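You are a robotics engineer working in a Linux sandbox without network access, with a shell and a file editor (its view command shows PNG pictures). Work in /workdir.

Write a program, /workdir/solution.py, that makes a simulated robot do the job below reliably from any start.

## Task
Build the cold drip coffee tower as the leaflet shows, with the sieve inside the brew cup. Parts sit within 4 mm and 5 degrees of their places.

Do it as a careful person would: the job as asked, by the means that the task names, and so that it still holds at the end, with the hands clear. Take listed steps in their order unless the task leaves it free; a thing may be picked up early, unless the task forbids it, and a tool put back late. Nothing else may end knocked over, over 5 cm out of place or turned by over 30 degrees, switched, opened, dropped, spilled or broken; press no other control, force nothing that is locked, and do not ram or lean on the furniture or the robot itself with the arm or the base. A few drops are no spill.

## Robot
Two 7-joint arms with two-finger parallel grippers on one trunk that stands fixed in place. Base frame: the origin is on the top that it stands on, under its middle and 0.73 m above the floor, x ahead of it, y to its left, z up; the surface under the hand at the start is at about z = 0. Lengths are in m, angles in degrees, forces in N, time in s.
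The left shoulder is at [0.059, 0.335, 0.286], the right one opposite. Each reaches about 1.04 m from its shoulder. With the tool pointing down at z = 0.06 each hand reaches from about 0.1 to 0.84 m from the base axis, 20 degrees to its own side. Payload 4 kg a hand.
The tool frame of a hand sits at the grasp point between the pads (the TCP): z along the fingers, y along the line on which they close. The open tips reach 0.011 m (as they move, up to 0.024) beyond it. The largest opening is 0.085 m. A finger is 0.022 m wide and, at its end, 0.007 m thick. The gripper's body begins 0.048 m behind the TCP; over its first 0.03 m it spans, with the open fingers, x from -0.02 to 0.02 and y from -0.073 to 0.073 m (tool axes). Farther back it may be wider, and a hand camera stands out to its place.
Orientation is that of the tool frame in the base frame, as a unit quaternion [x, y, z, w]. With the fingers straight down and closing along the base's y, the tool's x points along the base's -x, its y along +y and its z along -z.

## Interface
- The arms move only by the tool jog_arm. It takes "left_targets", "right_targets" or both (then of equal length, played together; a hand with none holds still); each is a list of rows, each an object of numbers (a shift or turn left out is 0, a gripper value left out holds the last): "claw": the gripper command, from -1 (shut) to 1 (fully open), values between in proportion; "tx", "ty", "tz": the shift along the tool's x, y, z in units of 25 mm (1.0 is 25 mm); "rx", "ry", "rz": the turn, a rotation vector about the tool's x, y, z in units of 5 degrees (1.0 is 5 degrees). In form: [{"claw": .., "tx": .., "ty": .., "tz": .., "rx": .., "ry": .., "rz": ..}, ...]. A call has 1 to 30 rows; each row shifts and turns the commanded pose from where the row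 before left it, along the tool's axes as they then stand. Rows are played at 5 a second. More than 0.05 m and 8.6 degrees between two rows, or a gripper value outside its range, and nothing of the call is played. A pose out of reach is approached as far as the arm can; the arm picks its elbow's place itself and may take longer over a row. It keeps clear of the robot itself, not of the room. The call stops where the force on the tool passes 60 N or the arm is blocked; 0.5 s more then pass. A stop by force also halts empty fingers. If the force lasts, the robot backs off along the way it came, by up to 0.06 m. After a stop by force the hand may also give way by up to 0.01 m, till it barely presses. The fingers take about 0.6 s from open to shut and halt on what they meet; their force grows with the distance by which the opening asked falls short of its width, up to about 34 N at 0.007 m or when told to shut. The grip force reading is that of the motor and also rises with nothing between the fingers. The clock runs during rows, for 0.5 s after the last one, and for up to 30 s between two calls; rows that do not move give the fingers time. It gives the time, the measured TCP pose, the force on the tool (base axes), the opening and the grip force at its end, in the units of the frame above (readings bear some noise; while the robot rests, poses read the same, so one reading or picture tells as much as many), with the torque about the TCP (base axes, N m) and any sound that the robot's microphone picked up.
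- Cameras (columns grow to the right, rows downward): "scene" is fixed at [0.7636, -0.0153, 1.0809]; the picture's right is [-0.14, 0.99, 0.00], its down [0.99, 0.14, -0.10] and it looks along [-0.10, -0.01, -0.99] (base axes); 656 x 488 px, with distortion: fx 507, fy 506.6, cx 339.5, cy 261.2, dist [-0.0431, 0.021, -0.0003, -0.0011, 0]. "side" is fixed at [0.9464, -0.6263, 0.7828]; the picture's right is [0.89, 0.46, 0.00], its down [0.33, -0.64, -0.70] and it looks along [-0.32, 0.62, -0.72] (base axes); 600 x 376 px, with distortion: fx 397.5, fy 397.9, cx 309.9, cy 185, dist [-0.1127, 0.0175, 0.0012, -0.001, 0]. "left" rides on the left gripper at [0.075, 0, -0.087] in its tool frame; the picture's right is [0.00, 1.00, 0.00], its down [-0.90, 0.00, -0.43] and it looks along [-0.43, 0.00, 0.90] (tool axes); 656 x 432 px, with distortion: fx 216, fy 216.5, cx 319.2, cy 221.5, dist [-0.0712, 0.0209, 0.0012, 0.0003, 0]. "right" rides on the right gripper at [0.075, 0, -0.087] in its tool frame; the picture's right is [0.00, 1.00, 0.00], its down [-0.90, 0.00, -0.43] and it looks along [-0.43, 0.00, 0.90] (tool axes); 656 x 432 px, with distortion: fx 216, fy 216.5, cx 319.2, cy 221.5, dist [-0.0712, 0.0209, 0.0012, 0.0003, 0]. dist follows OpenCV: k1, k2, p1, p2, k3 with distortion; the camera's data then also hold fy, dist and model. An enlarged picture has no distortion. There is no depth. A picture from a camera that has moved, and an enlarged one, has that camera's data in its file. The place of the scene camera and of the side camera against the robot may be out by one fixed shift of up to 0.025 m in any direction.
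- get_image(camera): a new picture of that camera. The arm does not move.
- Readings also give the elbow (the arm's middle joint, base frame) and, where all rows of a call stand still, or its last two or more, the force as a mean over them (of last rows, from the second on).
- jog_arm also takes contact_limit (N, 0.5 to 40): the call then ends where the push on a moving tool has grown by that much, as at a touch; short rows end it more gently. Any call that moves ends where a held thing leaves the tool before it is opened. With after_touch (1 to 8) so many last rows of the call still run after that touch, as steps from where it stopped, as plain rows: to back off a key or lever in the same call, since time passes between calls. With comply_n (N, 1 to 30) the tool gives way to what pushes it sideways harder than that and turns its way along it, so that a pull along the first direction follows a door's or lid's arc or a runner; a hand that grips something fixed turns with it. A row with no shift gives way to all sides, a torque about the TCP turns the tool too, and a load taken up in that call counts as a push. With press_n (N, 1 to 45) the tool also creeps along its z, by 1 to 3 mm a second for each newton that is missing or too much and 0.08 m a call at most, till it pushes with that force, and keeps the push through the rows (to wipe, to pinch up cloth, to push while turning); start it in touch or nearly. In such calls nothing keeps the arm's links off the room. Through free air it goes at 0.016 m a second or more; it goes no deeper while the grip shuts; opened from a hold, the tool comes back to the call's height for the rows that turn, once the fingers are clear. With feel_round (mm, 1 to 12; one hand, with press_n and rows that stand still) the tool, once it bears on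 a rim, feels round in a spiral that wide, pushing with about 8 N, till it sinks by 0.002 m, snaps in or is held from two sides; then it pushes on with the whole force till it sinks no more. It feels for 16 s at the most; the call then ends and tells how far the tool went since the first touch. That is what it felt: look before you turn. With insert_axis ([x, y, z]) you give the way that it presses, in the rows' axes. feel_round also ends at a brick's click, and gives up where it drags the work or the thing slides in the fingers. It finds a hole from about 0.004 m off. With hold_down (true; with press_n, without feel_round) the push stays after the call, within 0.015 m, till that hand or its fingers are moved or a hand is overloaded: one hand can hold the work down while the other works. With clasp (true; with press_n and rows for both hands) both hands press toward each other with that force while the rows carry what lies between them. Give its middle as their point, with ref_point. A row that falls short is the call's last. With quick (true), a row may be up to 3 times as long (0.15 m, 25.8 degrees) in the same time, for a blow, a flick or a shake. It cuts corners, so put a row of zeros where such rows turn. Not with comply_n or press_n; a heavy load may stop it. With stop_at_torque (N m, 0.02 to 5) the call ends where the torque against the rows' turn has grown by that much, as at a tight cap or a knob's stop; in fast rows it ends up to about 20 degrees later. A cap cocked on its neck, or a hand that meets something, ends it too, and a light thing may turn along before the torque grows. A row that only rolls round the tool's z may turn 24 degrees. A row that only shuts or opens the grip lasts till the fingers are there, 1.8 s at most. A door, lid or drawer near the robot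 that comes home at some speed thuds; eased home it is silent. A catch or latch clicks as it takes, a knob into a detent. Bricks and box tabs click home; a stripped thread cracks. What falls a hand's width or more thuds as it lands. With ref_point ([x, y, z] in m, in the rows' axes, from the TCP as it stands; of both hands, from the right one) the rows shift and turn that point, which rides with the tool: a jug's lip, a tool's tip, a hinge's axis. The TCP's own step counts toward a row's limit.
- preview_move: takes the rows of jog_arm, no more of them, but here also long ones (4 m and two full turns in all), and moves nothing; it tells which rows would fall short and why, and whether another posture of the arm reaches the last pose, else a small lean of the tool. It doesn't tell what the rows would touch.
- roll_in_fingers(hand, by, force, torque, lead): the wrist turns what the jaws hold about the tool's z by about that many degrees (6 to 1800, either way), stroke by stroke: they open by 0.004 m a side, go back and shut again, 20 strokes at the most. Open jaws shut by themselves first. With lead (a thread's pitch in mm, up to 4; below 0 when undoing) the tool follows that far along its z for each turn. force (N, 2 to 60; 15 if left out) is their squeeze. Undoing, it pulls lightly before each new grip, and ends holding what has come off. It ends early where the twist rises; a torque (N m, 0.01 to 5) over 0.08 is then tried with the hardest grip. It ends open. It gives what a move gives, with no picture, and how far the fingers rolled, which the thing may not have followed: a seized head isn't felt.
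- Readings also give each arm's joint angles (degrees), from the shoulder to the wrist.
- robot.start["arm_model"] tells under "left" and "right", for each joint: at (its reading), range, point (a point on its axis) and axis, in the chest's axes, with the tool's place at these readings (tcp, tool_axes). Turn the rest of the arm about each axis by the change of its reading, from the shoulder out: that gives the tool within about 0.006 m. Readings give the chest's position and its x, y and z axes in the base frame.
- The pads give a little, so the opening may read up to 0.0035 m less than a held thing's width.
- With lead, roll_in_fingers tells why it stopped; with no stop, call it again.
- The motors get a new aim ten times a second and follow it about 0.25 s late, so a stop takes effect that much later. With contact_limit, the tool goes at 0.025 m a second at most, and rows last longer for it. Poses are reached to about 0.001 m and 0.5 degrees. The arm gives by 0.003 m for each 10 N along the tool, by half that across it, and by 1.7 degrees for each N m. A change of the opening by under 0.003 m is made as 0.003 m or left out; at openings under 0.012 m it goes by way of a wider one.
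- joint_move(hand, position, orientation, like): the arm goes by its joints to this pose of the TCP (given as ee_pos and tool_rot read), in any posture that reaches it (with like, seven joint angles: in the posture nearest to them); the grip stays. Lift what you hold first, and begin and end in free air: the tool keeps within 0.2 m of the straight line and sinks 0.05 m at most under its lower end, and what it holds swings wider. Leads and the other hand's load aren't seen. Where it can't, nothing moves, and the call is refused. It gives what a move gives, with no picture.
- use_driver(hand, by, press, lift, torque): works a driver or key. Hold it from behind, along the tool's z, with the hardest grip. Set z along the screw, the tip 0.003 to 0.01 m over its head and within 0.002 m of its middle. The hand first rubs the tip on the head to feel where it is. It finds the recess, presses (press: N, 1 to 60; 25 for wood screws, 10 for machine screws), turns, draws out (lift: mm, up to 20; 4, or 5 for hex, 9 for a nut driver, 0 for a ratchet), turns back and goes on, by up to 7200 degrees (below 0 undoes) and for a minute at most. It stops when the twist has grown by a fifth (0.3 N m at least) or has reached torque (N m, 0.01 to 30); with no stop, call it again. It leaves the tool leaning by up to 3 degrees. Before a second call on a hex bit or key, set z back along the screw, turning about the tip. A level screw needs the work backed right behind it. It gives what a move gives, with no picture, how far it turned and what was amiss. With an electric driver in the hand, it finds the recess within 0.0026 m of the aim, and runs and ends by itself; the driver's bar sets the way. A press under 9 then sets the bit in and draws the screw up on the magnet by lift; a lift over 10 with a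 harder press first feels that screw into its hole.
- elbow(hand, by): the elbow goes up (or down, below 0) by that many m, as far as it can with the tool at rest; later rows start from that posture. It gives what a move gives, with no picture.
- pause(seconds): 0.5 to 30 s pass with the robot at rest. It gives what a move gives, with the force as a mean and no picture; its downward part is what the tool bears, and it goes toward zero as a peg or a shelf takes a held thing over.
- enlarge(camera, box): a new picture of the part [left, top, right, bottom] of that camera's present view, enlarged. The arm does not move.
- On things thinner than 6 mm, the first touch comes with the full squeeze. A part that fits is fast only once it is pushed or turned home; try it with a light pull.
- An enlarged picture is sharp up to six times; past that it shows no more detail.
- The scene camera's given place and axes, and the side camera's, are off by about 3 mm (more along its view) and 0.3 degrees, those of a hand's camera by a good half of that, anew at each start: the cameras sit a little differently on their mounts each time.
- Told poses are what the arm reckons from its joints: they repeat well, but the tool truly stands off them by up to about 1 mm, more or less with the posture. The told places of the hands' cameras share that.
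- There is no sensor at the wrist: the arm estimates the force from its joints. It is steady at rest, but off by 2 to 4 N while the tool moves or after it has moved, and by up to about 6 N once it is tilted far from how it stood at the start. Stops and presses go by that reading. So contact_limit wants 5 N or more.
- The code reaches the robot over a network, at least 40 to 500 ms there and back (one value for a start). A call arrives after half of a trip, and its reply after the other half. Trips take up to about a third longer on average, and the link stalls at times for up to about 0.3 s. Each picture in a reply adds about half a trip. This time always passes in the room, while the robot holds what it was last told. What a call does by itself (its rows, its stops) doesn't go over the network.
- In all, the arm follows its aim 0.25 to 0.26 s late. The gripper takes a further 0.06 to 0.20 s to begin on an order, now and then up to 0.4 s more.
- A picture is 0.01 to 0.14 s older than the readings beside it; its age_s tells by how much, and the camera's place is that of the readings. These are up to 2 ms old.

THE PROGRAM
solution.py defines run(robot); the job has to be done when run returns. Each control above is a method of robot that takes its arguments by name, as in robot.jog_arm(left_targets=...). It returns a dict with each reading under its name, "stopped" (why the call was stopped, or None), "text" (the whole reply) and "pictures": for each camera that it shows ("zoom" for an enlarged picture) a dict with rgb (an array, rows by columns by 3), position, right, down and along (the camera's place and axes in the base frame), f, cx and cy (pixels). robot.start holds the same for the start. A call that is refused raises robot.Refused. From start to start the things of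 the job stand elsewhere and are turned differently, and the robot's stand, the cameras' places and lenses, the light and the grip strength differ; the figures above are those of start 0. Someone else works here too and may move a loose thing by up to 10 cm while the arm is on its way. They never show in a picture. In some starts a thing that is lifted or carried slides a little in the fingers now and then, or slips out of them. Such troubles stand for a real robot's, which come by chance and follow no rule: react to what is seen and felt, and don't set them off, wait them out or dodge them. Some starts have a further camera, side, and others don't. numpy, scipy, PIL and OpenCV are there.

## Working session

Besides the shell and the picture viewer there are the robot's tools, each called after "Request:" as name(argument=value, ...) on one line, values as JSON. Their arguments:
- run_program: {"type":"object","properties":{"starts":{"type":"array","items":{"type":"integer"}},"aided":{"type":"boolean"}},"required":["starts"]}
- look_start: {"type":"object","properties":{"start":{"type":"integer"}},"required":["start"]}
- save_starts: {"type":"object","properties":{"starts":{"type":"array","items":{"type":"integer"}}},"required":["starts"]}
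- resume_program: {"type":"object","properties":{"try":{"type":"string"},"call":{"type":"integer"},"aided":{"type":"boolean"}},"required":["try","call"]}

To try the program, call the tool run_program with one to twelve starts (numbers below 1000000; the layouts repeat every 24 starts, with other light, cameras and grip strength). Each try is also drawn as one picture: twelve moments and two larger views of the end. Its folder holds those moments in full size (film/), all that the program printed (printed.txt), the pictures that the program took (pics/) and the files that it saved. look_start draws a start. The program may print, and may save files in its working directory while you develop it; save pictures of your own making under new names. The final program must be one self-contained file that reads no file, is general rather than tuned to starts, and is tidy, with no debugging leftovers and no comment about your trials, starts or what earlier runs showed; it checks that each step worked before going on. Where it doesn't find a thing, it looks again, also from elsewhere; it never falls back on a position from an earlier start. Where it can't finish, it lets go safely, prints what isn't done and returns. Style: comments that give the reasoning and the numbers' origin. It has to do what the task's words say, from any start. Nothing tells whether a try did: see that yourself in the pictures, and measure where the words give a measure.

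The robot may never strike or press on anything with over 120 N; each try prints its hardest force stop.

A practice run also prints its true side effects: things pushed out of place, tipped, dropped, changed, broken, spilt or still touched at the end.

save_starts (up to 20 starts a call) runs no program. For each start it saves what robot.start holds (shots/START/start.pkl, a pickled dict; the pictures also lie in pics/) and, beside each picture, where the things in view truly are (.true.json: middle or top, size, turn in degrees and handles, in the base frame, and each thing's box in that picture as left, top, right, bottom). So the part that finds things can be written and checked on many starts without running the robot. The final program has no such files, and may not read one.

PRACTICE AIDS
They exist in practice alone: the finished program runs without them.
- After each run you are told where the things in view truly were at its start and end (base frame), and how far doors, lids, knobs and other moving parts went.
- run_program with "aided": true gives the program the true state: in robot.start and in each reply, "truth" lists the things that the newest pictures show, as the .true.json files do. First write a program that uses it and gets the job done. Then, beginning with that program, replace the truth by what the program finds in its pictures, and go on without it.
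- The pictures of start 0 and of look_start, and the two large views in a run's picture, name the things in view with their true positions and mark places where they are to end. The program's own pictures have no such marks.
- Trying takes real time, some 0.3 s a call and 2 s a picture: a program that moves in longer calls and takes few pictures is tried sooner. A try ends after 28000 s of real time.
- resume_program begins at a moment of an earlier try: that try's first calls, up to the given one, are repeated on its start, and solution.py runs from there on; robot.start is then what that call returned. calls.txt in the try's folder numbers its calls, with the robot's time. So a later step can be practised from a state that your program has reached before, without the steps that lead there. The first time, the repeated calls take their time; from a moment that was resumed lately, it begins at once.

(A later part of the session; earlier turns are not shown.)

```bash
cd /workdir; cat src/a_head.py src/b_shapes.py src/c_vision.py
```

```text
"""Builds the cold drip coffee tower."""
import functools
import itertools

import cv2
import numpy as np
from scipy.spatial.transform import Rotation

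MM = 0.001
DEG = np.pi / 180
UP = np.array([0.0, 0.0, 1.0])
HANDS = ("left", "right")


class Trouble(Exception):
    """A step did not work."""


# ---------------------------------------------------------------- geometry

def norm(v):
    return np.linalg.norm(v, axis=-1)


def dot(a, b):
    return np.sum(a * b, -1)


def unit(v):
    v = np.asarray(v, float)
    return v / np.maximum(norm(v), 1e-12)[..., None]


def turn(vector):
    """The matrix of a rotation vector (radians)."""
    return Rotation.from_rotvec(vector).as_matrix()


def turn_between(a, b):
    """The rotation vector, in the axes of a, that takes orientation a to b."""
    return Rotation.from_matrix(np.swapaxes(a, -1, -2) @ b).as_rotvec()


def angle(a, b):
    return np.arccos(np.clip(dot(unit(a), unit(b)), -1, 1))


def swing(a, b):
    """The shortest rotation vector that takes direction a to b."""
    return unit(np.cross(a, b)) * angle(a, b)


def frame_on(axis, hint=(1.0, 0.0, 0.0)):
    """A frame with its z along axis and its x as near to hint as it can be."""
    z = unit(axis)
    x = np.asarray(hint, float) - z * (z @ hint)
    x = unit(x if norm(x) > 1e-3 else np.cross(z, (0.3, 0.9, 0.1)))
    return np.stack([x, np.cross(z, x), z], 1)


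def around(count, start=0.0):
    """So many unit vectors evenly round the z axis."""
    t = start + np.arange(count) * 2 * np.pi / count
    return np.stack([np.cos(t), np.sin(t), 0 * t], 1)


class Pose:
    """A place p and an orientation R, or a whole stack of them; a * b is b as seen from a's parent."""

    def __init__(self, p, R=np.eye(3)):
        p, R = np.array(p, float), np.array(R, float)
        stack = np.broadcast_shapes(p.shape[:-1], R.shape[:-2])
        self.p, self.R = np.broadcast_to(p, stack + (3,)), np.broadcast_to(R, stack + (3, 3))

    def __mul__(self, other):
        return Pose(self.p + np.einsum("...ij,...j->...i", self.R, other.p), self.R @ other.R)

    def __getitem__(self, index):
        return Pose(self.p[index], self.R[index])

    @property
    def axis(self):
        return self.R[..., 2]

    def inverse(self):
        return Pose(-self.R.T @ self.p, self.R.T)

    def at(self, local):
        return np.asarray(local) @ np.swapaxes(self.R, -1, -2) + (self.p if self.p.ndim == 1 else self.p[:, None])

    def local(self, points):
        return (np.asarray(points) - self.p) @ self.R

    def shifted(self, by):
        return Pose(self.p + by, self.R)

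    def raised_to(self, z):
        return self.shifted(UP * (z - self.p[2]))

    def twisted(self, twist, about):
        """Turned about that point by the rotation vector twist[3:], then shifted by twist[:3]."""
        R = turn(twist[3:])
        return Pose(about + R @ (self.p - about) + twist[:3], R @ self.R)


def spins(count):
    """So many turns evenly round the z axis."""
    return Pose(np.zeros(3), turn(np.outer(np.arange(count) * 2 * np.pi / count, UP)))


# ---------------------------------------------------------------- the parts

class Shape:
    """A turned part. All figures are given in mm, with z = 0 at the part's lower end.

    outline: its (r, z) section, counter-clockwise.
    paint:   (colour, r, z) of spots on the outline that tell it from other round things.
    grips:   (width, z0, z1) of the stretches that the pads may hold.
    faint:   corners of the outline that show no edge to be trusted.
    opaque:  the sections that block the view, where part of it is glass.
    holes:   radius of the three post holes on the pitch circle.
    """
    CELL, BORDER = 0.5 * MM, 50 * MM

    def __init__(self, name, outline, paint=(), grips=(), faint=(), opaque=None, holes=None):
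        self.name = name
        self.outline = np.array(outline, float) * MM
        self.paint = [(colour, r * MM, z * MM) for colour, r, z in paint]
        self.grips = np.array(grips, float).reshape(-1, 3) * MM
        self.corners = [corner for corner, raw in zip(self.outline, outline) if raw[0] > 0 and raw not in faint]
        self.holes = holes and holes * MM
        self.turns = 3 if holes else 24  # how many ways round its axis it may be taken or set
        self.radius, self.height = self.outline.max(0)
        self.bound = np.hypot(self.radius, self.height / 2)
        self.sides = list(zip(self.outline, np.roll(self.outline, -1, 0)))
        self.walls = MM * np.array([(a, b) for section in opaque or [outline]
                                    for a, b in zip(section, section[1:] + section[:1]) if a[0] or b[0]], float)
        section = np.zeros((int((self.height + 2 * self.BORDER) / self.CELL),
                            int((self.radius + self.BORDER) / self.CELL)), np.uint8)
        cv2.fillPoly(section, [np.round((self.outline + (0, self.BORDER)) / self.CELL).astype(np.int32)], 1)
        self.gaps = self.CELL * (cv2.distanceTransform(1 - section, cv2.DIST_L2, 5)
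                                 - cv2.distanceTransform(section, cv2.DIST_L2, 5))
        self.skin = np.concatenate([r * around(max(6, int(2 * np.pi * r / (8 * MM)))) + UP * z for a, b in self.sides
                                    for r, z in np.linspace(a, b, 1 + int(norm(b - a) / (8 * MM)), endpoint=False)])

    def gap(self, points):
        """The distance of points (part frame) from the part: below 0 inside, and not told beyond BORDER."""
        rows = np.clip((points[..., 2] + self.BORDER) / self.CELL + 0.5, 0, self.gaps.shape[0] - 1)
        columns = np.minimum(np.hypot(points[..., 0], points[..., 1]) / self.CELL + 0.5, self.gaps.shape[1] - 1)
        return self.gaps[rows.astype(int), columns.astype(int)]

    def blocks(self, points, eye):
        """Which points (part frame) the part hides from the eye."""
        hidden = np.zeros(len(points), bool)
        way = unit(eye - points)
        near = norm(np.cross(UP * self.height / 2 - points, way)) < self.bound
        p, d = points[near].T[..., None], way[near].T[..., None]
        # Each wall lies on the cone dz * r = level + dr * z, which a ray meets at the roots of a quadratic.
        (r0, z0), (dr, dz) = self.walls[:, 0].T, (self.walls[:, 1] - self.walls[:, 0]).T
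        level = dz * r0 + dr * (p[2] - z0)
        a = dz ** 2 * (d[0] ** 2 + d[1] ** 2) - (dr * d[2]) ** 2 + 1e-30
        b = dz ** 2 * (p[0] * d[0] + p[1] * d[1]) - dr * d[2] * level
        c = dz ** 2 * (p[0] ** 2 + p[1] ** 2) - level ** 2
        for sign in (-1, 1):
            t = (sign * np.sqrt(np.maximum(b * b - a * c, 0)) - b) / a
            q = p + t * d
            r, z = np.hypot(q[0], q[1]) - r0, q[2] - z0
            along, across = (r * dr + z * dz) / (dr ** 2 + dz ** 2), (r * dz - z * dr) / np.hypot(dr, dz)
            hidden[near] |= ((t > 0.3 * MM) & (along > 0) & (along < 1) & (np.abs(across) < 0.005 * MM)).any(1)
        return hidden

    def edges(self, eye, spacing):
        """Points and tangents (part frame) along the creases and side outlines, as they lie for that eye."""
        points, tangents = [], []
        circles = [(r, UP * z) for r, z in self.corners]
        if self.holes:
            faces = [z for r, z in self.outline if r == self.radius]
            face = max(faces) if eye[2] > 0 else min(faces)
            circles += [(self.holes, PITCH * way + UP * face) for way in around(3)]
        for r, centre in circles:
            ways = around(int(np.clip(2 * np.pi * r / spacing, 8, 100)))
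            points.append(centre + r * ways)
            tangents.append(np.cross(UP, ways))
        distance, bearing = np.hypot(eye[0], eye[1]), np.arctan2(eye[1], eye[0])
        for (r0, z0), (r1, z1) in self.sides:
            if z1 - z0 < 2 * MM:
                continue
            # The outline lies where the wall's normal is square to the line of sight.
            cosine = (r0 + (r1 - r0) / (z1 - z0) * (eye[2] - z0)) / max(distance, 1e-6)
            if abs(cosine) >= 1:
                continue
            for side in (-1, 1):
                way = around(1, bearing + side * np.arccos(cosine))[0]
                a, b = r0 * way + UP * z0, r1 * way + UP * z1
                count = int(np.clip(norm(np.cross(b - a, unit(eye - a))) / spacing, 1, 40))
                points.append(a + (b - a) * ((np.arange(count) + 0.5) / count)[:, None])
                tangents.append(np.tile(unit(b - a), (count, 1)))
        return np.concatenate(points), np.concatenate(tangents)

    def resting(self, middle, axis, level):
        """The pose with the middle over that point and the lowest corner on that level."""
        pose = Pose(np.asarray(middle) - unit(axis) * self.height / 2, frame_on(axis))
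        lowest = np.min(self.outline[:, 1] * pose.axis[2] - self.outline[:, 0] * np.hypot(*pose.axis[:2]))
        return pose.shifted(UP * (level - lowest - pose.p[2]))


# The sizes were measured on enlarged pictures of the parts.
PITCH = 60 * MM  # radius of the circle on which the three posts stand
BASE = Shape("base", [(0, 0), (80, 0), (80, 20), (37.2, 20), (37.2, 25), (34.4, 25), (31.4, 22), (31.4, 20), (0, 20)],
             [("dark", 50, 20), ("dark", 72, 20), ("dark", 15, 20)], faint=[(80, 0), (31.4, 22)], holes=6.4)
CARAFE = Shape("carafe", [(0, 0), (27.5, 0), (30, 3), (30, 50.5), (23, 66.5), (23, 82), (19, 82), (19, 66.5), (0, 66.5)],
               [("black", 21, 82)], [(46, 66.5, 82), (60, 3, 50.5)], faint=[(27.5, 0), (30, 3)],
               opaque=[[(19, 66.5), (23, 66.5), (23, 82), (19, 82)]])
LONG_POST = Shape("long post", [(0, 0), (4, 0), (6, 3), (6, 14), (11, 14), (11, 130), (4.5, 130), (4.5, 147),
                                (2.5, 152), (0, 152)],
                  [("light", 11, 40), ("light", 11, 75), ("light", 11, 110), ("light", 9, 130)], [(22, 14, 130)],
                  faint=[(6, 3), (4.5, 147)])
# The flat pad in a ring's hole bears on its two edges, which makes the rim 2.3 mm wider to hold.
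RING = Shape("ring", [(26.8, 0), (78, 0), (78, 9), (26.8, 9)], [("dark", 36, 9), ("dark", 72, 9)], [(53.5, 0, 9)],
             holes=5.6)
CUP = Shape("cup", [(0, 0), (24.3, 0), (26, 2), (26, 32), (32, 32), (32, 36), (26, 36), (26, 60), (24, 60), (23, 58),
                    (23, 5), (0, 5)],
            [("grey", 29, 36), ("grey", 25, 60), ("grey", 12, 5)], [(52, 36, 60)], faint=[(24.3, 0), (23, 58)])
SIEVE = Shape("sieve", [(0, 0), (22, 0), (22, 3), (3, 3), (3, 30), (7, 30), (7, 43), (6, 44), (0, 44)],
              [("grey", 20, 3), ("grey", 12, 3), ("light", 3, 44)], [(14, 30, 44)], faint=[(7, 43)])
DISH = Shape("dish", [(0, 0), (22.5, 0), (22.5, 7), (27, 7), (27, 22), (25, 22), (23, 20), (23, 11.6), (0, 11.6)],
             [("grey", 26, 22), ("grey", 4, 11.6), ("grey", 21, 11.6)], [(54, 7, 22)], faint=[(22.5, 0), (23, 20)])
SHORT_POST = Shape("short post", [(0, 15), (5.2, 15), (5.2, 2), (6.7, 0), (11, 0), (11, 85), (4.5, 85), (4.5, 94),
                                  (2.5, 99), (0, 99)],
                   [("dark", 11, 20), ("dark", 11, 45), ("dark", 11, 70), ("dark", 9, 85)], [(22, 0, 85)],
                   faint=[(5.2, 15), (5.2, 2), (4.5, 94)])
RESERVOIR = Shape("reservoir", [(0, 0), (3, 0), (5, 5), (5, 16), (24, 16), (26, 20), (26, 29), (30, 29), (30, 104),
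                                (27, 104), (27, 33), (0, 33)],
                  [("blue", 30, 40), ("blue", 30, 60), ("blue", 30, 80), ("blue", 14, 33)], [(60, 33, 104)],
                  faint=[(5, 5), (26, 20), (27, 33)],
                  opaque=[[(0, 0), (3, 0), (5, 5), (5, 16), (24, 16), (26, 20), (26, 29), (30, 29), (30, 33), (0, 33)]])
LID = Shape("lid", [(3.5, 0), (24.7, 0), (26.5, 2.5), (26.5, 7), (30, 7), (30, 19), (5.6, 19), (3.5, 16.5)],
            [("light", 11, 19), ("light", 24, 19), ("light", 11, 0), ("light", 21, 0)], [(60, 7, 19)], faint=[(26.5, 2.5)])
ROD = Shape("rod", [(0, 0), (1, 0), (3, 6), (3, 81), (8, 81), (8, 97), (0, 97)],
            [("light", 4, 97), ("light", 8, 89)], [(16, 81, 97)], faint=[(1, 0), (3, 6)])
STAND = Shape("stand", [(17, 0), (30, 0), (30, 17), (17, 17)], [("light", 24, 17)])
# What the parts are laid out on counts only as something to keep off, so these sizes are rounded up.
RACK = Shape("rack", [(0, 0), (32, 0), (32, 14.5), (0, 14.5)])
BLOCK = Shape("block", [(0, 0), (22, 0), (22, 30), (0, 30)])
BARS = Shape("bars", [(31, 0), (73, 0), (73, 9), (31, 9)])


class Thing:
    """A shape at a pose."""

    def __init__(self, shape, pose):
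        self.shape, self.pose = shape, pose

    @property
    def middle(self):
        return self.pose.at(UP * self.shape.height / 2)

    @property
    def skin(self):
        return self.pose.at(self.shape.skin)

    def box(self, margin):
        """The low and high corners of a box round the thing."""
        axis = self.pose.axis
        half = np.abs(axis) * self.shape.height / 2 + np.sqrt(np.maximum(1 - axis ** 2, 0)) * self.shape.radius + margin
        return self.middle - half, self.middle + half

    def surroundings(self, margin):
        """The thing's outside, pushed out by the margin."""
        skin = self.skin
        return skin + margin * unit(skin - self.middle)

    @property
    def upright(self):
        return angle(self.pose.axis, UP) < 8 * DEG

    def gap(self, points):
        return self.shape.gap(self.pose.local(points))

    def blocks(self, points, eye):
        return self.shape.blocks(self.pose.local(points), self.pose.local(eye))

    def twisted(self, twist, about):
        return Thing(self.shape, self.pose.twisted(twist, about))


# ---------------------------------------------------------------- seeing

DIRECTIONS = 8  # an edge's direction is told in steps of 22.5 degrees
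COLOURS = ("dark", "light", "grey", "blue", "black")


class Camera:
    """What is learnt about one camera: how it sits off its told place, and the mat's colour in it."""

    def __init__(self, robot, name):
        self.robot, self.name, self.lens = robot, name, robot.start["pictures"][name]
        self.size = np.array(self.lens["rgb"].shape[1::-1])
        self.error = np.zeros(6)  # shift and turn in the camera's own axes
        self.offset = np.zeros(3)  # shift in the base axes
        self.mat = None

    def look(self, eye=None, points=None, hands=()):
        """A view that frames the points from the camera's told pose, or the whole picture."""
        low, high = np.zeros(2), self.size
        if points is not None:
            q = eye.local(points)
            rays = np.clip(q[:, :2] / np.maximum(q[:, 2:], 0.02), -2, 2)
            square = dot(rays, rays)[:, None]
            k1, k2 = self.lens.get("dist", (0, 0))[:2]
            pixels = rays * (1 + k1 * square + k2 * square ** 2) * self.lens["f"] + (self.lens["cx"], self.lens["cy"])
            low, high = np.clip(pixels.min(0), 0, self.size), np.clip(pixels.max(0), 0, self.size)
            # Past six times there is no more detail, and a square frame keeps the scale moderate.
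            half = np.minimum(max(np.max(high - low), self.size[0] / 6), self.size) / 2
< truncated lines 315-338 >
...a.offset + self.shift)

    def project(self, points):
        q = self.pose.local(points)
        return q[..., :2] / np.maximum(q[..., 2:], 1e-3) * self.f + self.centre

    def slopes(self, points, about):
        """Pixels that each point moves for a shift along each base axis and a turn about that point: N x 2 x 6."""
        pose = self.pose
        q = pose.local(points)
        depth = np.maximum(q[:, 2], 1e-3)[:, None, None]
        shifts = self.f / depth * (pose.R.T[None, :2] - q[:, :2, None] / depth * pose.R[:, 2])
        return np.concatenate([shifts, np.cross((points - about)[:, None], shifts)], 2)

    def scale(self, point):
        """Pixels per metre at that point."""
        return self.f / max(self.pose.local(point)[2], 0.03)

    def on_level(self, pixels, z):
        """Where the rays through these pixels meet the level z."""
        pose = self.pose
        rays = np.c_[(pixels - self.centre) / self.f, np.ones(len(pixels))] @ pose.R.T
        return pose.p + rays * ((z - pose.p[2]) / np.minimum(rays[:, 2], -1e-3))[:, None]

    def frames(self, points):
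        pixels = self.project(points)
        return np.all((pixels > 3) & (pixels < self.size - 4), -1)

    def shows(self, points, blockers=()):
        return self.frames(points) & in_sight(points, self.pose.p, list(blockers) + self.hands)

    def marks(self, things, others, spacing):
        """Points and tangents along the visible edges of the things, so many pixels apart."""
        points, tangents = [], []
        for thing in things:
            own = thing.shape.edges(thing.pose.local(self.pose.p), spacing / self.scale(thing.middle))
            points.append(thing.pose.at(own[0]))
            tangents.append(own[1] @ thing.pose.R.T)
        points, tangents = np.concatenate(points), np.concatenate(tangents)
        seen = self.shows(points, list(things) + list(others))
        return points[seen], tangents[seen]

    def normals(self, points, tangents):
        along = unit(np.einsum("nij,nj->ni", self.slopes(points, points)[..., :3], tangents))
        return along[:, ::-1] * (1, -1)

    def layers(self, shrink):
        """Maps from 0 to 1, made so many times smaller: one for each edge direction, then one for each colour."""
        if shrink not in self.layers_at:
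            tone, rgb = (cv2.resize(image, None, fx=1 / shrink, fy=1 / shrink, interpolation=cv2.INTER_AREA)
                         for image in (self.tone, self.rgb))
            gx, gy = (cv2.Sobel(tone, cv2.CV_32F, *order) / 8 for order in ((1, 0), (0, 1)))
            c, s = (gx * gx - gy * gy).mean(2), 2 * (gx * gy).mean(2)
            power = np.hypot(c, s) + 1e-12
            strength = power / (power + (0.006 + 3 * np.median(power) ** 0.5) ** 2)
            maps = []
            for twice in np.arange(DIRECTIONS) * 2 * np.pi / DIRECTIONS:
                facing = np.maximum((c * np.cos(twice) + s * np.sin(twice)) / power, 0)
                maps.append(cv2.GaussianBlur((strength * facing ** 2).astype(np.float32), (0, 0), 0.7))
            # A blank border takes the points that a shift moves out of the picture.
            maps = np.stack(maps + colour_maps(rgb, self.camera.mat))
            self.layers_at[shrink] = np.pad(maps, ((0, 0), (1, 1), (1, 1)))
        return self.layers_at[shrink]

    def nearest_edges(self, pixels, normals, reach):
        """How far along each normal the best edge within reach (pixels) lies, and how clear it is, from 0 to 1."""
        if len(pixels) == 0:
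            return np.zeros(0), np.zeros(0)
        offsets = np.arange(-reach - 1, reach + 1.01, 0.5)
        line = pixels[:, None] + offsets[None, :, None] * normals[:, None]
        across = 0
        for side in (-1.2, 0, 1.2):
            at = (line + side * normals[:, None, ::-1] * (1, -1)).astype(np.float32)
            across = across + cv2.remap(self.tone, at[..., 0], at[..., 1], cv2.INTER_LINEAR,
                                        borderMode=cv2.BORDER_REPLICATE) / 3
        slope = np.sqrt(((across[:, 2:] - across[:, :-2]) ** 2).mean(2))
        before, here, after = slope[:, :-2], slope[:, 1:-1], slope[:, 2:]
        grain = 0.004 + 2 * np.percentile(slope, 10)
        clear = here ** 2 / (here ** 2 + grain ** 2) * ((here > before) & (here >= after))
        best = np.argmax(clear * np.sqrt(here) * np.exp(-(offsets[2:-2] / reach) ** 2 * 1.5), 1)
        pick = np.arange(len(pixels)), best
        bend = np.minimum(before[pick] - 2 * here[pick] + after[pick], -1e-9)
        return offsets[2:-2][best] + np.clip(0.25 * (before[pick] - after[pick]) / bend, -0.25, 0.25), clear[pick]

    def misses(self, points, tangents, about, reach):
        """For edge points: the pixels to the real edge, their slopes for a twist, and a weight that spares outliers."""
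        normals = self.normals(points, tangents)
        miss, clear = self.nearest_edges(self.project(points), normals, reach)
        slopes = np.einsum("ni,nij->nj", normals, self.slopes(points, about))
        return miss, slopes, clear * np.maximum(1 - (miss / reach) ** 2, 0) ** 2


def in_sight(points, eye, blockers):
    seen = np.ones(len(points), bool)
    for blocker in blockers:
        seen[seen] = ~blocker.blocks(points[seen], eye)
    return seen


def camera_pose(picture):
    axes = np.stack([picture[key] for key in ("right", "down", "along")], 1)
    return Pose(picture["position"], Rotation.from_matrix(axes).as_matrix())


def tints(rgb):
    """Log ratios of red and of blue to green, and log brightness: the first two hardly change with the light's strength."""
    logs = np.log(rgb + 0.03)
    return logs[..., 0] - logs[..., 1], logs[..., 2] - logs[..., 1], logs.max(-1)


def find_mat(rgb):
    """The mat's colour and pixels. It is by far the largest green thing in a picture of the table."""
    rgb = cv2.GaussianBlur(rgb, (0, 0), 1.5)
    red, blue, bright = tints(rgb)
    green = (-red - 0.6 * blue > 0.14) & (red < 0) & (bright > np.log(0.3))
    count, labels, stats, _ = cv2.connectedComponentsWithStats(green.astype(np.uint8))
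    if count < 2:
        raise Trouble("the mat is not in sight")
    mat = labels == 1 + np.argmax(stats[1:, cv2.CC_STAT_AREA])
    return np.median(rgb[mat], 0), np.argwhere(mat)[:, ::-1]


def colour_maps(rgb, mat):
    """How much each pixel looks like each of COLOURS, taken against the mat so that cast and exposure drop out."""
    def above(value, limit, width):
        return np.clip((value - limit) / width + 0.5, 0, 1)

    red, blue, bright = (here - there for here, there in zip(tints(cv2.GaussianBlur(rgb, (0, 0), 0.8)), tints(mat)))
    wood = above(red - blue, 0.22, 0.1) * above(red, 0.2, 0.1)
    maps = dict(dark=above(red, 0.2, 0.1) * above(blue + 0.6 * red, 0.08, 0.12),
                light=wood * (1 - above(blue + 0.6 * red, 0.14, 0.12)),
                grey=above(red + blue, 0.12, 0.08) * (1 - above(np.abs(red - blue), 0.2, 0.1)) * above(bright, -0.9, 0.3),
                blue=above(blue - red, 0.25, 0.15),
                black=1 - above(bright, -0.8, 0.3))
    return [maps[name].astype(np.float32) for name in COLOURS]


class Template:
    """What things at about these poses look like in one view, to be scored at many twists."""

    def __init__(self, view, things, others, blur, coloured=False):
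        about = things[0].middle
        shrink = max(1.0, round(2 * blur * view.scale(about)) / 2)
        self.layers = view.layers(shrink)
        points, tangents = view.marks(things, others, 3 * shrink)
        normals = view.normals(points, tangents)
        self.layer = np.round(np.arctan2(normals[:, 1], normals[:, 0]) / np.pi * DIRECTIONS).astype(int) % DIRECTIONS
        self.count = len(points)
        if coloured:
            paint = things[0].shape.paint
            spots = things[0].pose.at(np.concatenate([r * around(10) + UP * z for _, r, z in paint]))
            colours = np.repeat([DIRECTIONS + COLOURS.index(colour) for colour, _, _ in paint], 10)
            seen = view.shows(spots, [*things, *others])
            points, self.layer = np.r_[points, spots[seen]], np.r_[self.layer, colours[seen]]
        self.pixels = ((view.project(points) + 0.5) / shrink + 1).astype(np.float32)
        self.slopes = (view.slopes(points, about) / shrink).astype(np.float32)

    def shares(self, twists):
        """For each twist, from 0 to 1: the share of the edges that are there, and how well the colours suit."""
        moves = twists.astype(np.float32) @ self.slopes.reshape(-1, 6).T
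        at = (self.pixels + moves.reshape(len(twists), len(self.pixels), 2)).astype(np.int32)
        height, width = self.layers.shape[1:]
        values = self.layers[self.layer, np.clip(at[..., 1], 0, height - 1), np.clip(at[..., 0], 0, width - 1)]
        colours = values[:, self.count:].mean(1) if len(self.pixels) > self.count else np.ones(len(twists))
        return values[:, :self.count].sum(1) / max(self.count, 12), 0.3 + 0.7 * colours

    def scores(self, twists):
        return np.concatenate([np.prod(self.shares(twists[first:first + 4000]), 0) for first in range(0, len(twists), 4000)])


def spans(shift, lean=(0, 0, 0), R=np.eye(3)):
    """Twists as columns: shifts (mm) along the axes of R and turns (degrees) about them, less those that are 0."""
    sizes = np.r_[np.multiply(shift, MM), np.multiply(lean, DEG)]
    return (np.kron(np.eye(2), R) * sizes)[:, sizes > 0]


def leeway(thing, shift, lean, spin=0):
    """Shifts along the base axes, leans across the thing's axis, and a spin about it if it has holes to show one."""
    return np.c_[spans(shift), spans((0, 0, 0), (lean, lean, spin if thing.shape.holes else 0), thing.pose.R)]


def lattice(free, step, size, most=np.inf):
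    """Twists up to each column of free, spaced so that a thing of that size moves by step from one to the next."""
    lengths = norm(free[:3].T) + size * norm(free[3:].T)
    counts = np.minimum(np.round(lengths / step), most).astype(int)
    lines = [np.arange(-count, count + 1) * step / length for count, length in zip(counts, lengths)]
    return np.stack(np.meshgrid(*lines), -1).reshape(-1, len(lines)) @ free.T


def search(views, things, others, free, coloured=False):
    """The things, moved together to where they match best. They are sought within free, from coarse to fine."""
    size = things[0].shape.bound
    lengths = norm(free[:3].T) + size * norm(free[3:].T)
    blur = min(2.4 * MM, lengths.max() / 3)
    while np.prod(2 * np.round(lengths / blur) + 1) > 25000:
        blur *= 1.15
    best, most = np.zeros((1, 6)), np.inf
    while True:
        templates = [Template(view, things, others, blur, coloured) for view in views]
        twists = (best[:, None] + lattice(free, blur, size, most)).reshape(-1, 6)
        scores = sum(template.scores(twists) * template.count ** 0.5 for template in templates)
        # Of equal matches the nearest wins, and the runners-up go on to the next round.
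        best = twists[np.argsort(1e-3 * (norm(twists[:, :3]) + size * norm(twists[:, 3:])) - scores)[:8]]
        things = [thing.twisted(best[0], things[0].middle) for thing in things]
        best, most, blur = best - best[0], 2 if free.shape[1] < 5 else 1, blur / 2
        if blur < 0.4 * MM:
            return things


def spun(views, things, others):
    """The things, turned together about the first one's axis to where its three holes match best."""
    first = things[0]
    options = [[thing.twisted(np.r_[0, 0, 0, first.pose.axis * spin * DEG], first.middle) for thing in things]
               for spin in range(-60, 60, 2)]
    return max(options, key=lambda option: sum(Template(view, option, others, MM).scores(np.zeros((1, 6)))[0] for view in views))


def refine(views, things, others, free, reaches=(4, 3, 2, 2)):
    """The twist about the first thing's middle that lays the edges on those seen. free's columns are likely twists."""
    about = things[0].middle
    marks = [view.marks(things, others, 5) for view in views]
    amounts = np.zeros(free.shape[1])
    for reach in reaches:
        move = Pose(np.zeros(3)).twisted(free @ amounts, about)
        normal, right = np.eye(len(amounts)), -amounts
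        for view, (points, tangents) in zip(views, marks):
            miss, slopes, weights = view.misses(move.at(points), tangents @ move.R.T, about, reach)
            weighted = (slopes @ free).T * discounted(weights)
            normal, right = normal + weighted @ slopes @ free, right + weighted @ miss
        amounts = amounts + np.linalg.solve(normal, right)
    return free @ amounts


def discounted(weights):
    """Points along one outline err together, so a view counts as 30 independent points of 0.5 px at the most."""
    return weights * min(1, 30 / max(weights.sum(), 1)) / 0.5 ** 2


def agreement(views, things, others):
    """The share of the visible edges that are found where they should be."""
    found = np.concatenate([view.misses(*view.marks(things, others, 5), things[0].middle, 2.5)[2] for view in views])
    return found.sum() / max(len(found), 25)


def locate(views, thing, others, coarse, fine, coloured=False):
    """The thing as it fits the views best, sought within coarse and then fitted within fine, and its agreement."""
    thing, = search(views, [thing], others, coarse, coloured)
    thing = thing.twisted(refine(views, [thing], others, fine), thing.middle)
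    return thing, agreement(views, [thing], others)


def calibrate(views, thing, free):
    """Fits a hand camera's error, and the thing's pose, to views of it from several sides.

    The camera is told to within about 2 mm and 0.2 degrees, and the arm adds some tenths of a mm at each posture.
    """
    camera, about = views[0].camera, thing.middle
    mount, wobble = np.diag([2 * MM] * 3 + [0.2 * DEG] * 3), 0.3 * MM
    count = free.shape[1]
    amounts = np.zeros(count + 6 + 3 * len(views))
    for reach in (14, 10, 7, 5, 3, 2, 2, 2):
        now = thing.twisted(free @ amounts[:count], about)
        normal, right = np.eye(len(amounts)), -amounts
        for index, view in enumerate(views):
            own = slice(count + 6 + 3 * index, count + 9 + 3 * index)
            view.shift = wobble * amounts[own]
            points, tangents = view.marks([now], (), 5)
            miss, slopes, weights = view.misses(points, tangents, about, reach)
            eye, shift = view.pose, slopes[:, :3]
            rows = np.zeros((len(miss), len(amounts)))
            rows[:, :count] = slopes @ free
            rows[:, count:count + 6] = -np.c_[shift @ eye.R, np.cross(points - eye.p, shift) @ eye.R] @ mount
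            rows[:, own] = -shift * wobble
            weighted = rows.T * discounted(weights)
            normal, right = normal + weighted @ rows, right + weighted @ miss
        amounts = amounts + np.linalg.solve(normal, right)
        camera.error = mount @ amounts[count:count + 6]
    return thing.twisted(free @ amounts[:count], about)
```

```bash
cd /workdir; sed -n 1,60p src/c_vision.py; cat src/d_arm.py
```

```text
# ---------------------------------------------------------------- seeing

DIRECTIONS = 8  # an edge's direction is told in steps of 22.5 degrees
COLOURS = ("dark", "light", "grey", "blue", "black")


class Camera:
    """What is learnt about one camera: how it sits off its told place, and the mat's colour in it."""

    def __init__(self, robot, name):
        self.robot, self.name, self.lens = robot, name, robot.start["pictures"][name]
        self.size = np.array(self.lens["rgb"].shape[1::-1])
        self.error = np.zeros(6)  # shift and turn in the camera's own axes
        self.offset = np.zeros(3)  # shift in the base axes
        self.mat = None

    def look(self, eye=None, points=None, hands=()):
        """A view that frames the points from the camera's told pose, or the whole picture."""
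        low, high = np.zeros(2), self.size
        if points is not None:
            q = eye.local(points)
            rays = np.clip(q[:, :2] / np.maximum(q[:, 2:], 0.02), -2, 2)
            square = dot(rays, rays)[:, None]
            k1, k2 = self.lens.get("dist", (0, 0))[:2]
            pixels = rays * (1 + k1 * square + k2 * square ** 2) * self.lens["f"] + (self.lens["cx"], self.lens["cy"])
            low, high = np.clip(pixels.min(0), 0, self.size), np.clip(pixels.max(0), 0, self.size)
            # Past six times there is no more detail, and a square frame keeps the scale moderate.
            half = np.minimum(max(np.max(high - low), self.size[0] / 6), self.size) / 2
            middle = np.clip((low + high) / 2, half, self.size - half)
            low, high = middle - half, middle + half
        box = [int(value) for value in (*low, *high)]
        return View(self.robot.enlarge(camera=self.name, box=box)["pictures"]["zoom"], self, hands)


class View:
    """An enlarged picture, which has no distortion, with the hands that may stand in front of things in it."""

    def __init__(self, picture, camera, hands=()):
        self.camera, self.hands = camera, list(hands)
        self.told = camera_pose(picture)
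        self.shift = np.zeros(3)  # what this one picture is off by
        self.f, self.centre = picture["f"], np.array([picture["cx"], picture["cy"]])
        self.rgb = np.asarray(picture["rgb"], np.float32) / 255
        self.size = np.array(self.rgb.shape[1::-1])
        # The root evens out the contrast between the dark and the bright parts.
        self.tone = cv2.GaussianBlur(np.sqrt(self.rgb + 0.01), (0, 0), 0.8)
        self.layers_at = {}

    @property
    def pose(self):
        error = self.camera.error
        return (self.told * Pose(error[:3], turn(error[3:]))).shifted(self.camera.offset + self.shift)

    def project(self, points):
        q = self.pose.local(points)
        return q[..., :2] / np.maximum(q[..., 2:], 1e-3) * self.f + self.centre

    def slopes(self, points, about):
        """Pixels that each point moves for a shift along each base axis and a turn about that point: N x 2 x 6."""
        pose = self.pose
# ---------------------------------------------------------------- the arms

DOWN = np.diag([-1.0, 1.0, -1.0])  # the tool pointing straight down
WIDEST = 85 * MM


def fingertip(opening):
    """How far the fingertips stand beyond the TCP: 11 mm when open, 24 mm when shut, on links 57.5 mm long."""
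    return 11 * MM + np.sqrt((57.5 * MM) ** 2 - (opening / 2 - 5.5 * MM) ** 2) - 44 * MM


@functools.cache
def hand_boxes(opening):
    """Low and high corners (tool frame) of boxes round the hand. The fingers' are tight, the others have 3 mm to spare."""
    half, end = opening / 2 / MM, fingertip(opening) / MM
    finger = [((-11, half, end - 37.5), (11, half + 7.5, end)),
              ((-7, half + 7.5, end - 37.5), (7, half + 13.5, end - 6)),
              ((-20, half, -48), (20, half + 33, end - 37.5)),
              ((-20, half, -48), (20, half / 2 + 52, end - 55))]
    other = [((x0, -y1, z0), (x1, -y0, z1)) for (x0, y0, z0), (x1, y1, z1) in finger]
    palm, wrist, camera = ((-23, -76, -95), (23, 76, -47)), ((-58, -50, -360), (50, 50, -88)), ((30, -30, -115), (97, 30, -76))
    return np.array(finger + other + [palm, wrist, camera]) * MM


@functools.cache
def hand_skin(opening):
    """Points on the faces of those boxes, closest together on the smallest."""
    points = []
    for low, high in hand_boxes(opening):
        spacing = np.clip(np.prod(high - low) ** (1 / 3) / 4, 5 * MM, 18 * MM)
        lines = [np.linspace(a, b, 2 + int((b - a) / spacing)) for a, b in zip(low, high)]
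        block = np.stack(np.meshgrid(*lines), -1).reshape(-1, 3)
        points.append(block[np.any(np.isclose(block, low) | np.isclose(block, high), 1)])
    return np.concatenate(points)


class Hand:
    """A hand at one moment, as something that hides things and is to be kept off."""

    def __init__(self, pose, opening):
        self.pose = pose
        boxes = hand_boxes(round(float(np.clip(opening, 0, WIDEST)), 3))
        self.low, self.high = boxes[:, 0] - 2 * MM, boxes[:, 1] + 2 * MM

    def blocks(self, points, eye):
        p, way = self.pose.local(points)[:, None], ((eye - points) @ self.pose.R)[:, None] + 1e-12
        crossings = np.sort([(self.low - p) / way, (self.high - p) / way], 0)
        enter, leave = crossings[0].max(-1), crossings[1].min(-1)
        # A box that the ray leaves only beyond the eye is the camera's own housing.
        return np.any((enter < leave) & (leave > 0) & (leave < 1), 1)

    def gap(self, points):
        """The distance from a sausage that holds the whole hand and wrist."""
        q = self.pose.local(points)
        return norm(q - UP * np.clip(q[..., 2:], -0.3, -0.06)) - 0.11


class Arm:
    """One arm with its hand and camera. Its poses are the told ones plus the offset that the camera has shown."""

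    def __init__(self, robot, name, readings):
        self.robot, self.name, self.readings = robot, name, readings
        self.side = 1 if name == "left" else -1
        self.camera = Camera(robot, name)
        self.mount = self.pose.inverse() * camera_pose(self.camera.lens)
        model = robot.start["arm_model"][name]
        chest = Pose(readings["chest position"], np.transpose(readings["chest axes"]))
        first, second, _, elbow, _, wrist, _, tcp = chest.at([*model["point"], model["tcp"]])
        self.shoulder = np.r_[first[:2], second[2]]
        self.upper, self.fore, self.beyond = norm(elbow - second), norm(wrist - elbow), norm(tcp - wrist)
        self.load = None  # the thing held,
        self.in_hand = None  # its pose in the tool frame,
        self.held_width = None  # and the opening read on it

    @property
    def pose(self):
        return Pose(self.readings[self.name + "_ee_pos"] + self.camera.offset,
                    Rotation.from_quat(self.readings[self.name + "_tool_rot"]).as_matrix())

    @property
    def opening(self):
        return self.readings[self.name + "_gripper_width"]

    @property
    def hand(self):
        return Hand(self.pose, self.opening)

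    @property
    def skin(self):
        """Points on the hand and its load, in the tool frame."""
        skin = hand_skin(round(float(np.clip(self.opening, 0, WIDEST)), 3))
        return np.r_[skin, self.in_hand.at(self.load.shape.skin)] if self.load else skin

    def look(self, points, hands=()):
        return self.camera.look(self.pose * self.mount, points, [self.hand, *hands])

    def wrist_line(self, tool):
        """The distance and way from the shoulder to the wrist, and the ways up and to the left across that line."""
        line = tool.p - tool.axis * self.beyond - self.shoulder
        way = unit(line)
        high = unit(UP - way * way[..., 2:])
        return norm(line), way, high, np.cross(high, way)

    def posture(self, tool):
        """The wrist's distance and its three angles at these tool poses, with the elbow swung out as far as now."""
        _, _, high, left = self.wrist_line(self.pose)
        elbow = self.readings[self.name + "_elbow"] - self.shoulder
        swivel = np.arctan2(elbow @ left, elbow @ high)
        reach, way, high, left = self.wrist_line(tool)
        bulge = np.cos(swivel) * high + np.sin(swivel) * left
        cosine = np.clip((self.fore ** 2 - self.upper ** 2 + reach ** 2) / (2 * reach * self.fore), -1, 1)[..., None]
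        forearm, hinge = cosine * way - np.sqrt(1 - cosine ** 2) * bulge, np.cross(bulge, way)
        sweep = np.arctan2(dot(tool.axis, hinge), dot(tool.axis, np.cross(hinge, forearm)))
        roll = np.arctan2(-dot(forearm, tool.R[..., 1]), dot(forearm, tool.R[..., 0]))
        return reach, sweep, angle(forearm, tool.axis), roll

    def strain(self, tool):
        """0 where the arm is at ease and 1 where plans end; the joints' limits and the straight wrist lie at 1.5 or more."""
        reach, sweep, bend, roll = self.posture(tool)
        longest = self.upper + self.fore
        return np.max([0 * reach, (reach - longest + 0.075) / 0.05, (0.36 - reach) / 0.06, (np.abs(sweep) / DEG - 90) / 40,
                       (bend / DEG - 96) / 14, (35 - bend / DEG) / 15, (np.abs(roll) / DEG - 105) / 45], 0)

    def line(self, a, b, stride, ease=False):
        """Poses from a straight to b, rolling the way round on which the last joint does not pass its stop."""
        lean = swing(a.axis, b.axis)
        roll = turn_between(turn(lean) @ a.R, b.R)[2]
        roll += 2 * np.pi * np.round((self.posture(b)[3] - self.posture(a)[3] - roll) / (2 * np.pi))
        steps = [1.0] * int(np.ceil(max(norm(b.p - a.p) / stride, np.hypot(norm(lean), roll) / (8 * DEG), 0.5)))
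        if ease and len(steps) > 1:
            steps = [0.25, 0.6, *steps[1:], 0.6, 0.25]
        shares = (np.cumsum([0, *steps]) / sum(steps))[:, None]
        return Pose(a.p + shares * (b.p - a.p), turn(shares * lean) @ a.R @ turn(shares * roll * UP))

    def jog(self, rows, **options):
        """Plays the rows. Tells why they were stopped, if they were."""
        for first in range(0, len(rows), 30):
            self.readings.update(self.robot.jog_arm(**{self.name + "_targets": rows[first:first + 30]}, **options))
            if self.load:
                self.load.pose = self.pose * self.in_hand
                if self.opening < self.held_width - 6 * MM:
                    lost, self.load = self.load, None
                    raise Lost(lost, "slipped out of the fingers")
            if self.readings["stopped"]:
                return self.readings["stopped"]
        return None

    def rows(self, goal, stride, ease):
        poses = self.line(self.pose, goal, stride, ease)
        shifts = np.einsum("ni,nij->nj", np.diff(poses.p, axis=0), poses.R[:-1]) / (25 * MM)
        turns = turn_between(poses.R[:-1], poses.R[1:]) / (5 * DEG)
        return [dict(zip(("tx", "ty", "tz", "rx", "ry", "rz"), map(float, row))) for row in np.c_[shifts, turns]]

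    def move(self, goal, stride=40 * MM, within=6 * MM):
        """Goes straight through free air, and makes up what is left while that is more than within."""
        for _ in range(3):
            stopped = self.jog(self.rows(goal, stride, True) + [{}])
            if stopped:
                raise Trouble(f"the {self.name} arm was stopped: {stopped}")
            left = norm(self.pose.p - goal.p) + 0.08 * norm(turn_between(self.pose.R, goal.R))
            if left < within:
                return
        if left > within + 3 * MM:
            raise Trouble(f"the {self.name} arm does not reach {np.round(goal.p, 3)}")

    def feel(self, goal, stride):
        """Goes slowly and stops at a touch; 7 N is just over what the force reading may err by. Tells the way left."""
        self.jog(self.rows(goal, stride, False), contact_limit=7)
        return norm(self.pose.p - goal.p)

    def grip(self, opening):
        self.jog([{"claw": float(np.clip(2 * opening / WIDEST - 1, -1, 1))}])


class Lost(Trouble):
    """A thing is no longer where it was thought to be."""

    def __init__(self, thing, why):
        super().__init__(f"the {thing.shape.name} {why}")
        self.thing = thing
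```

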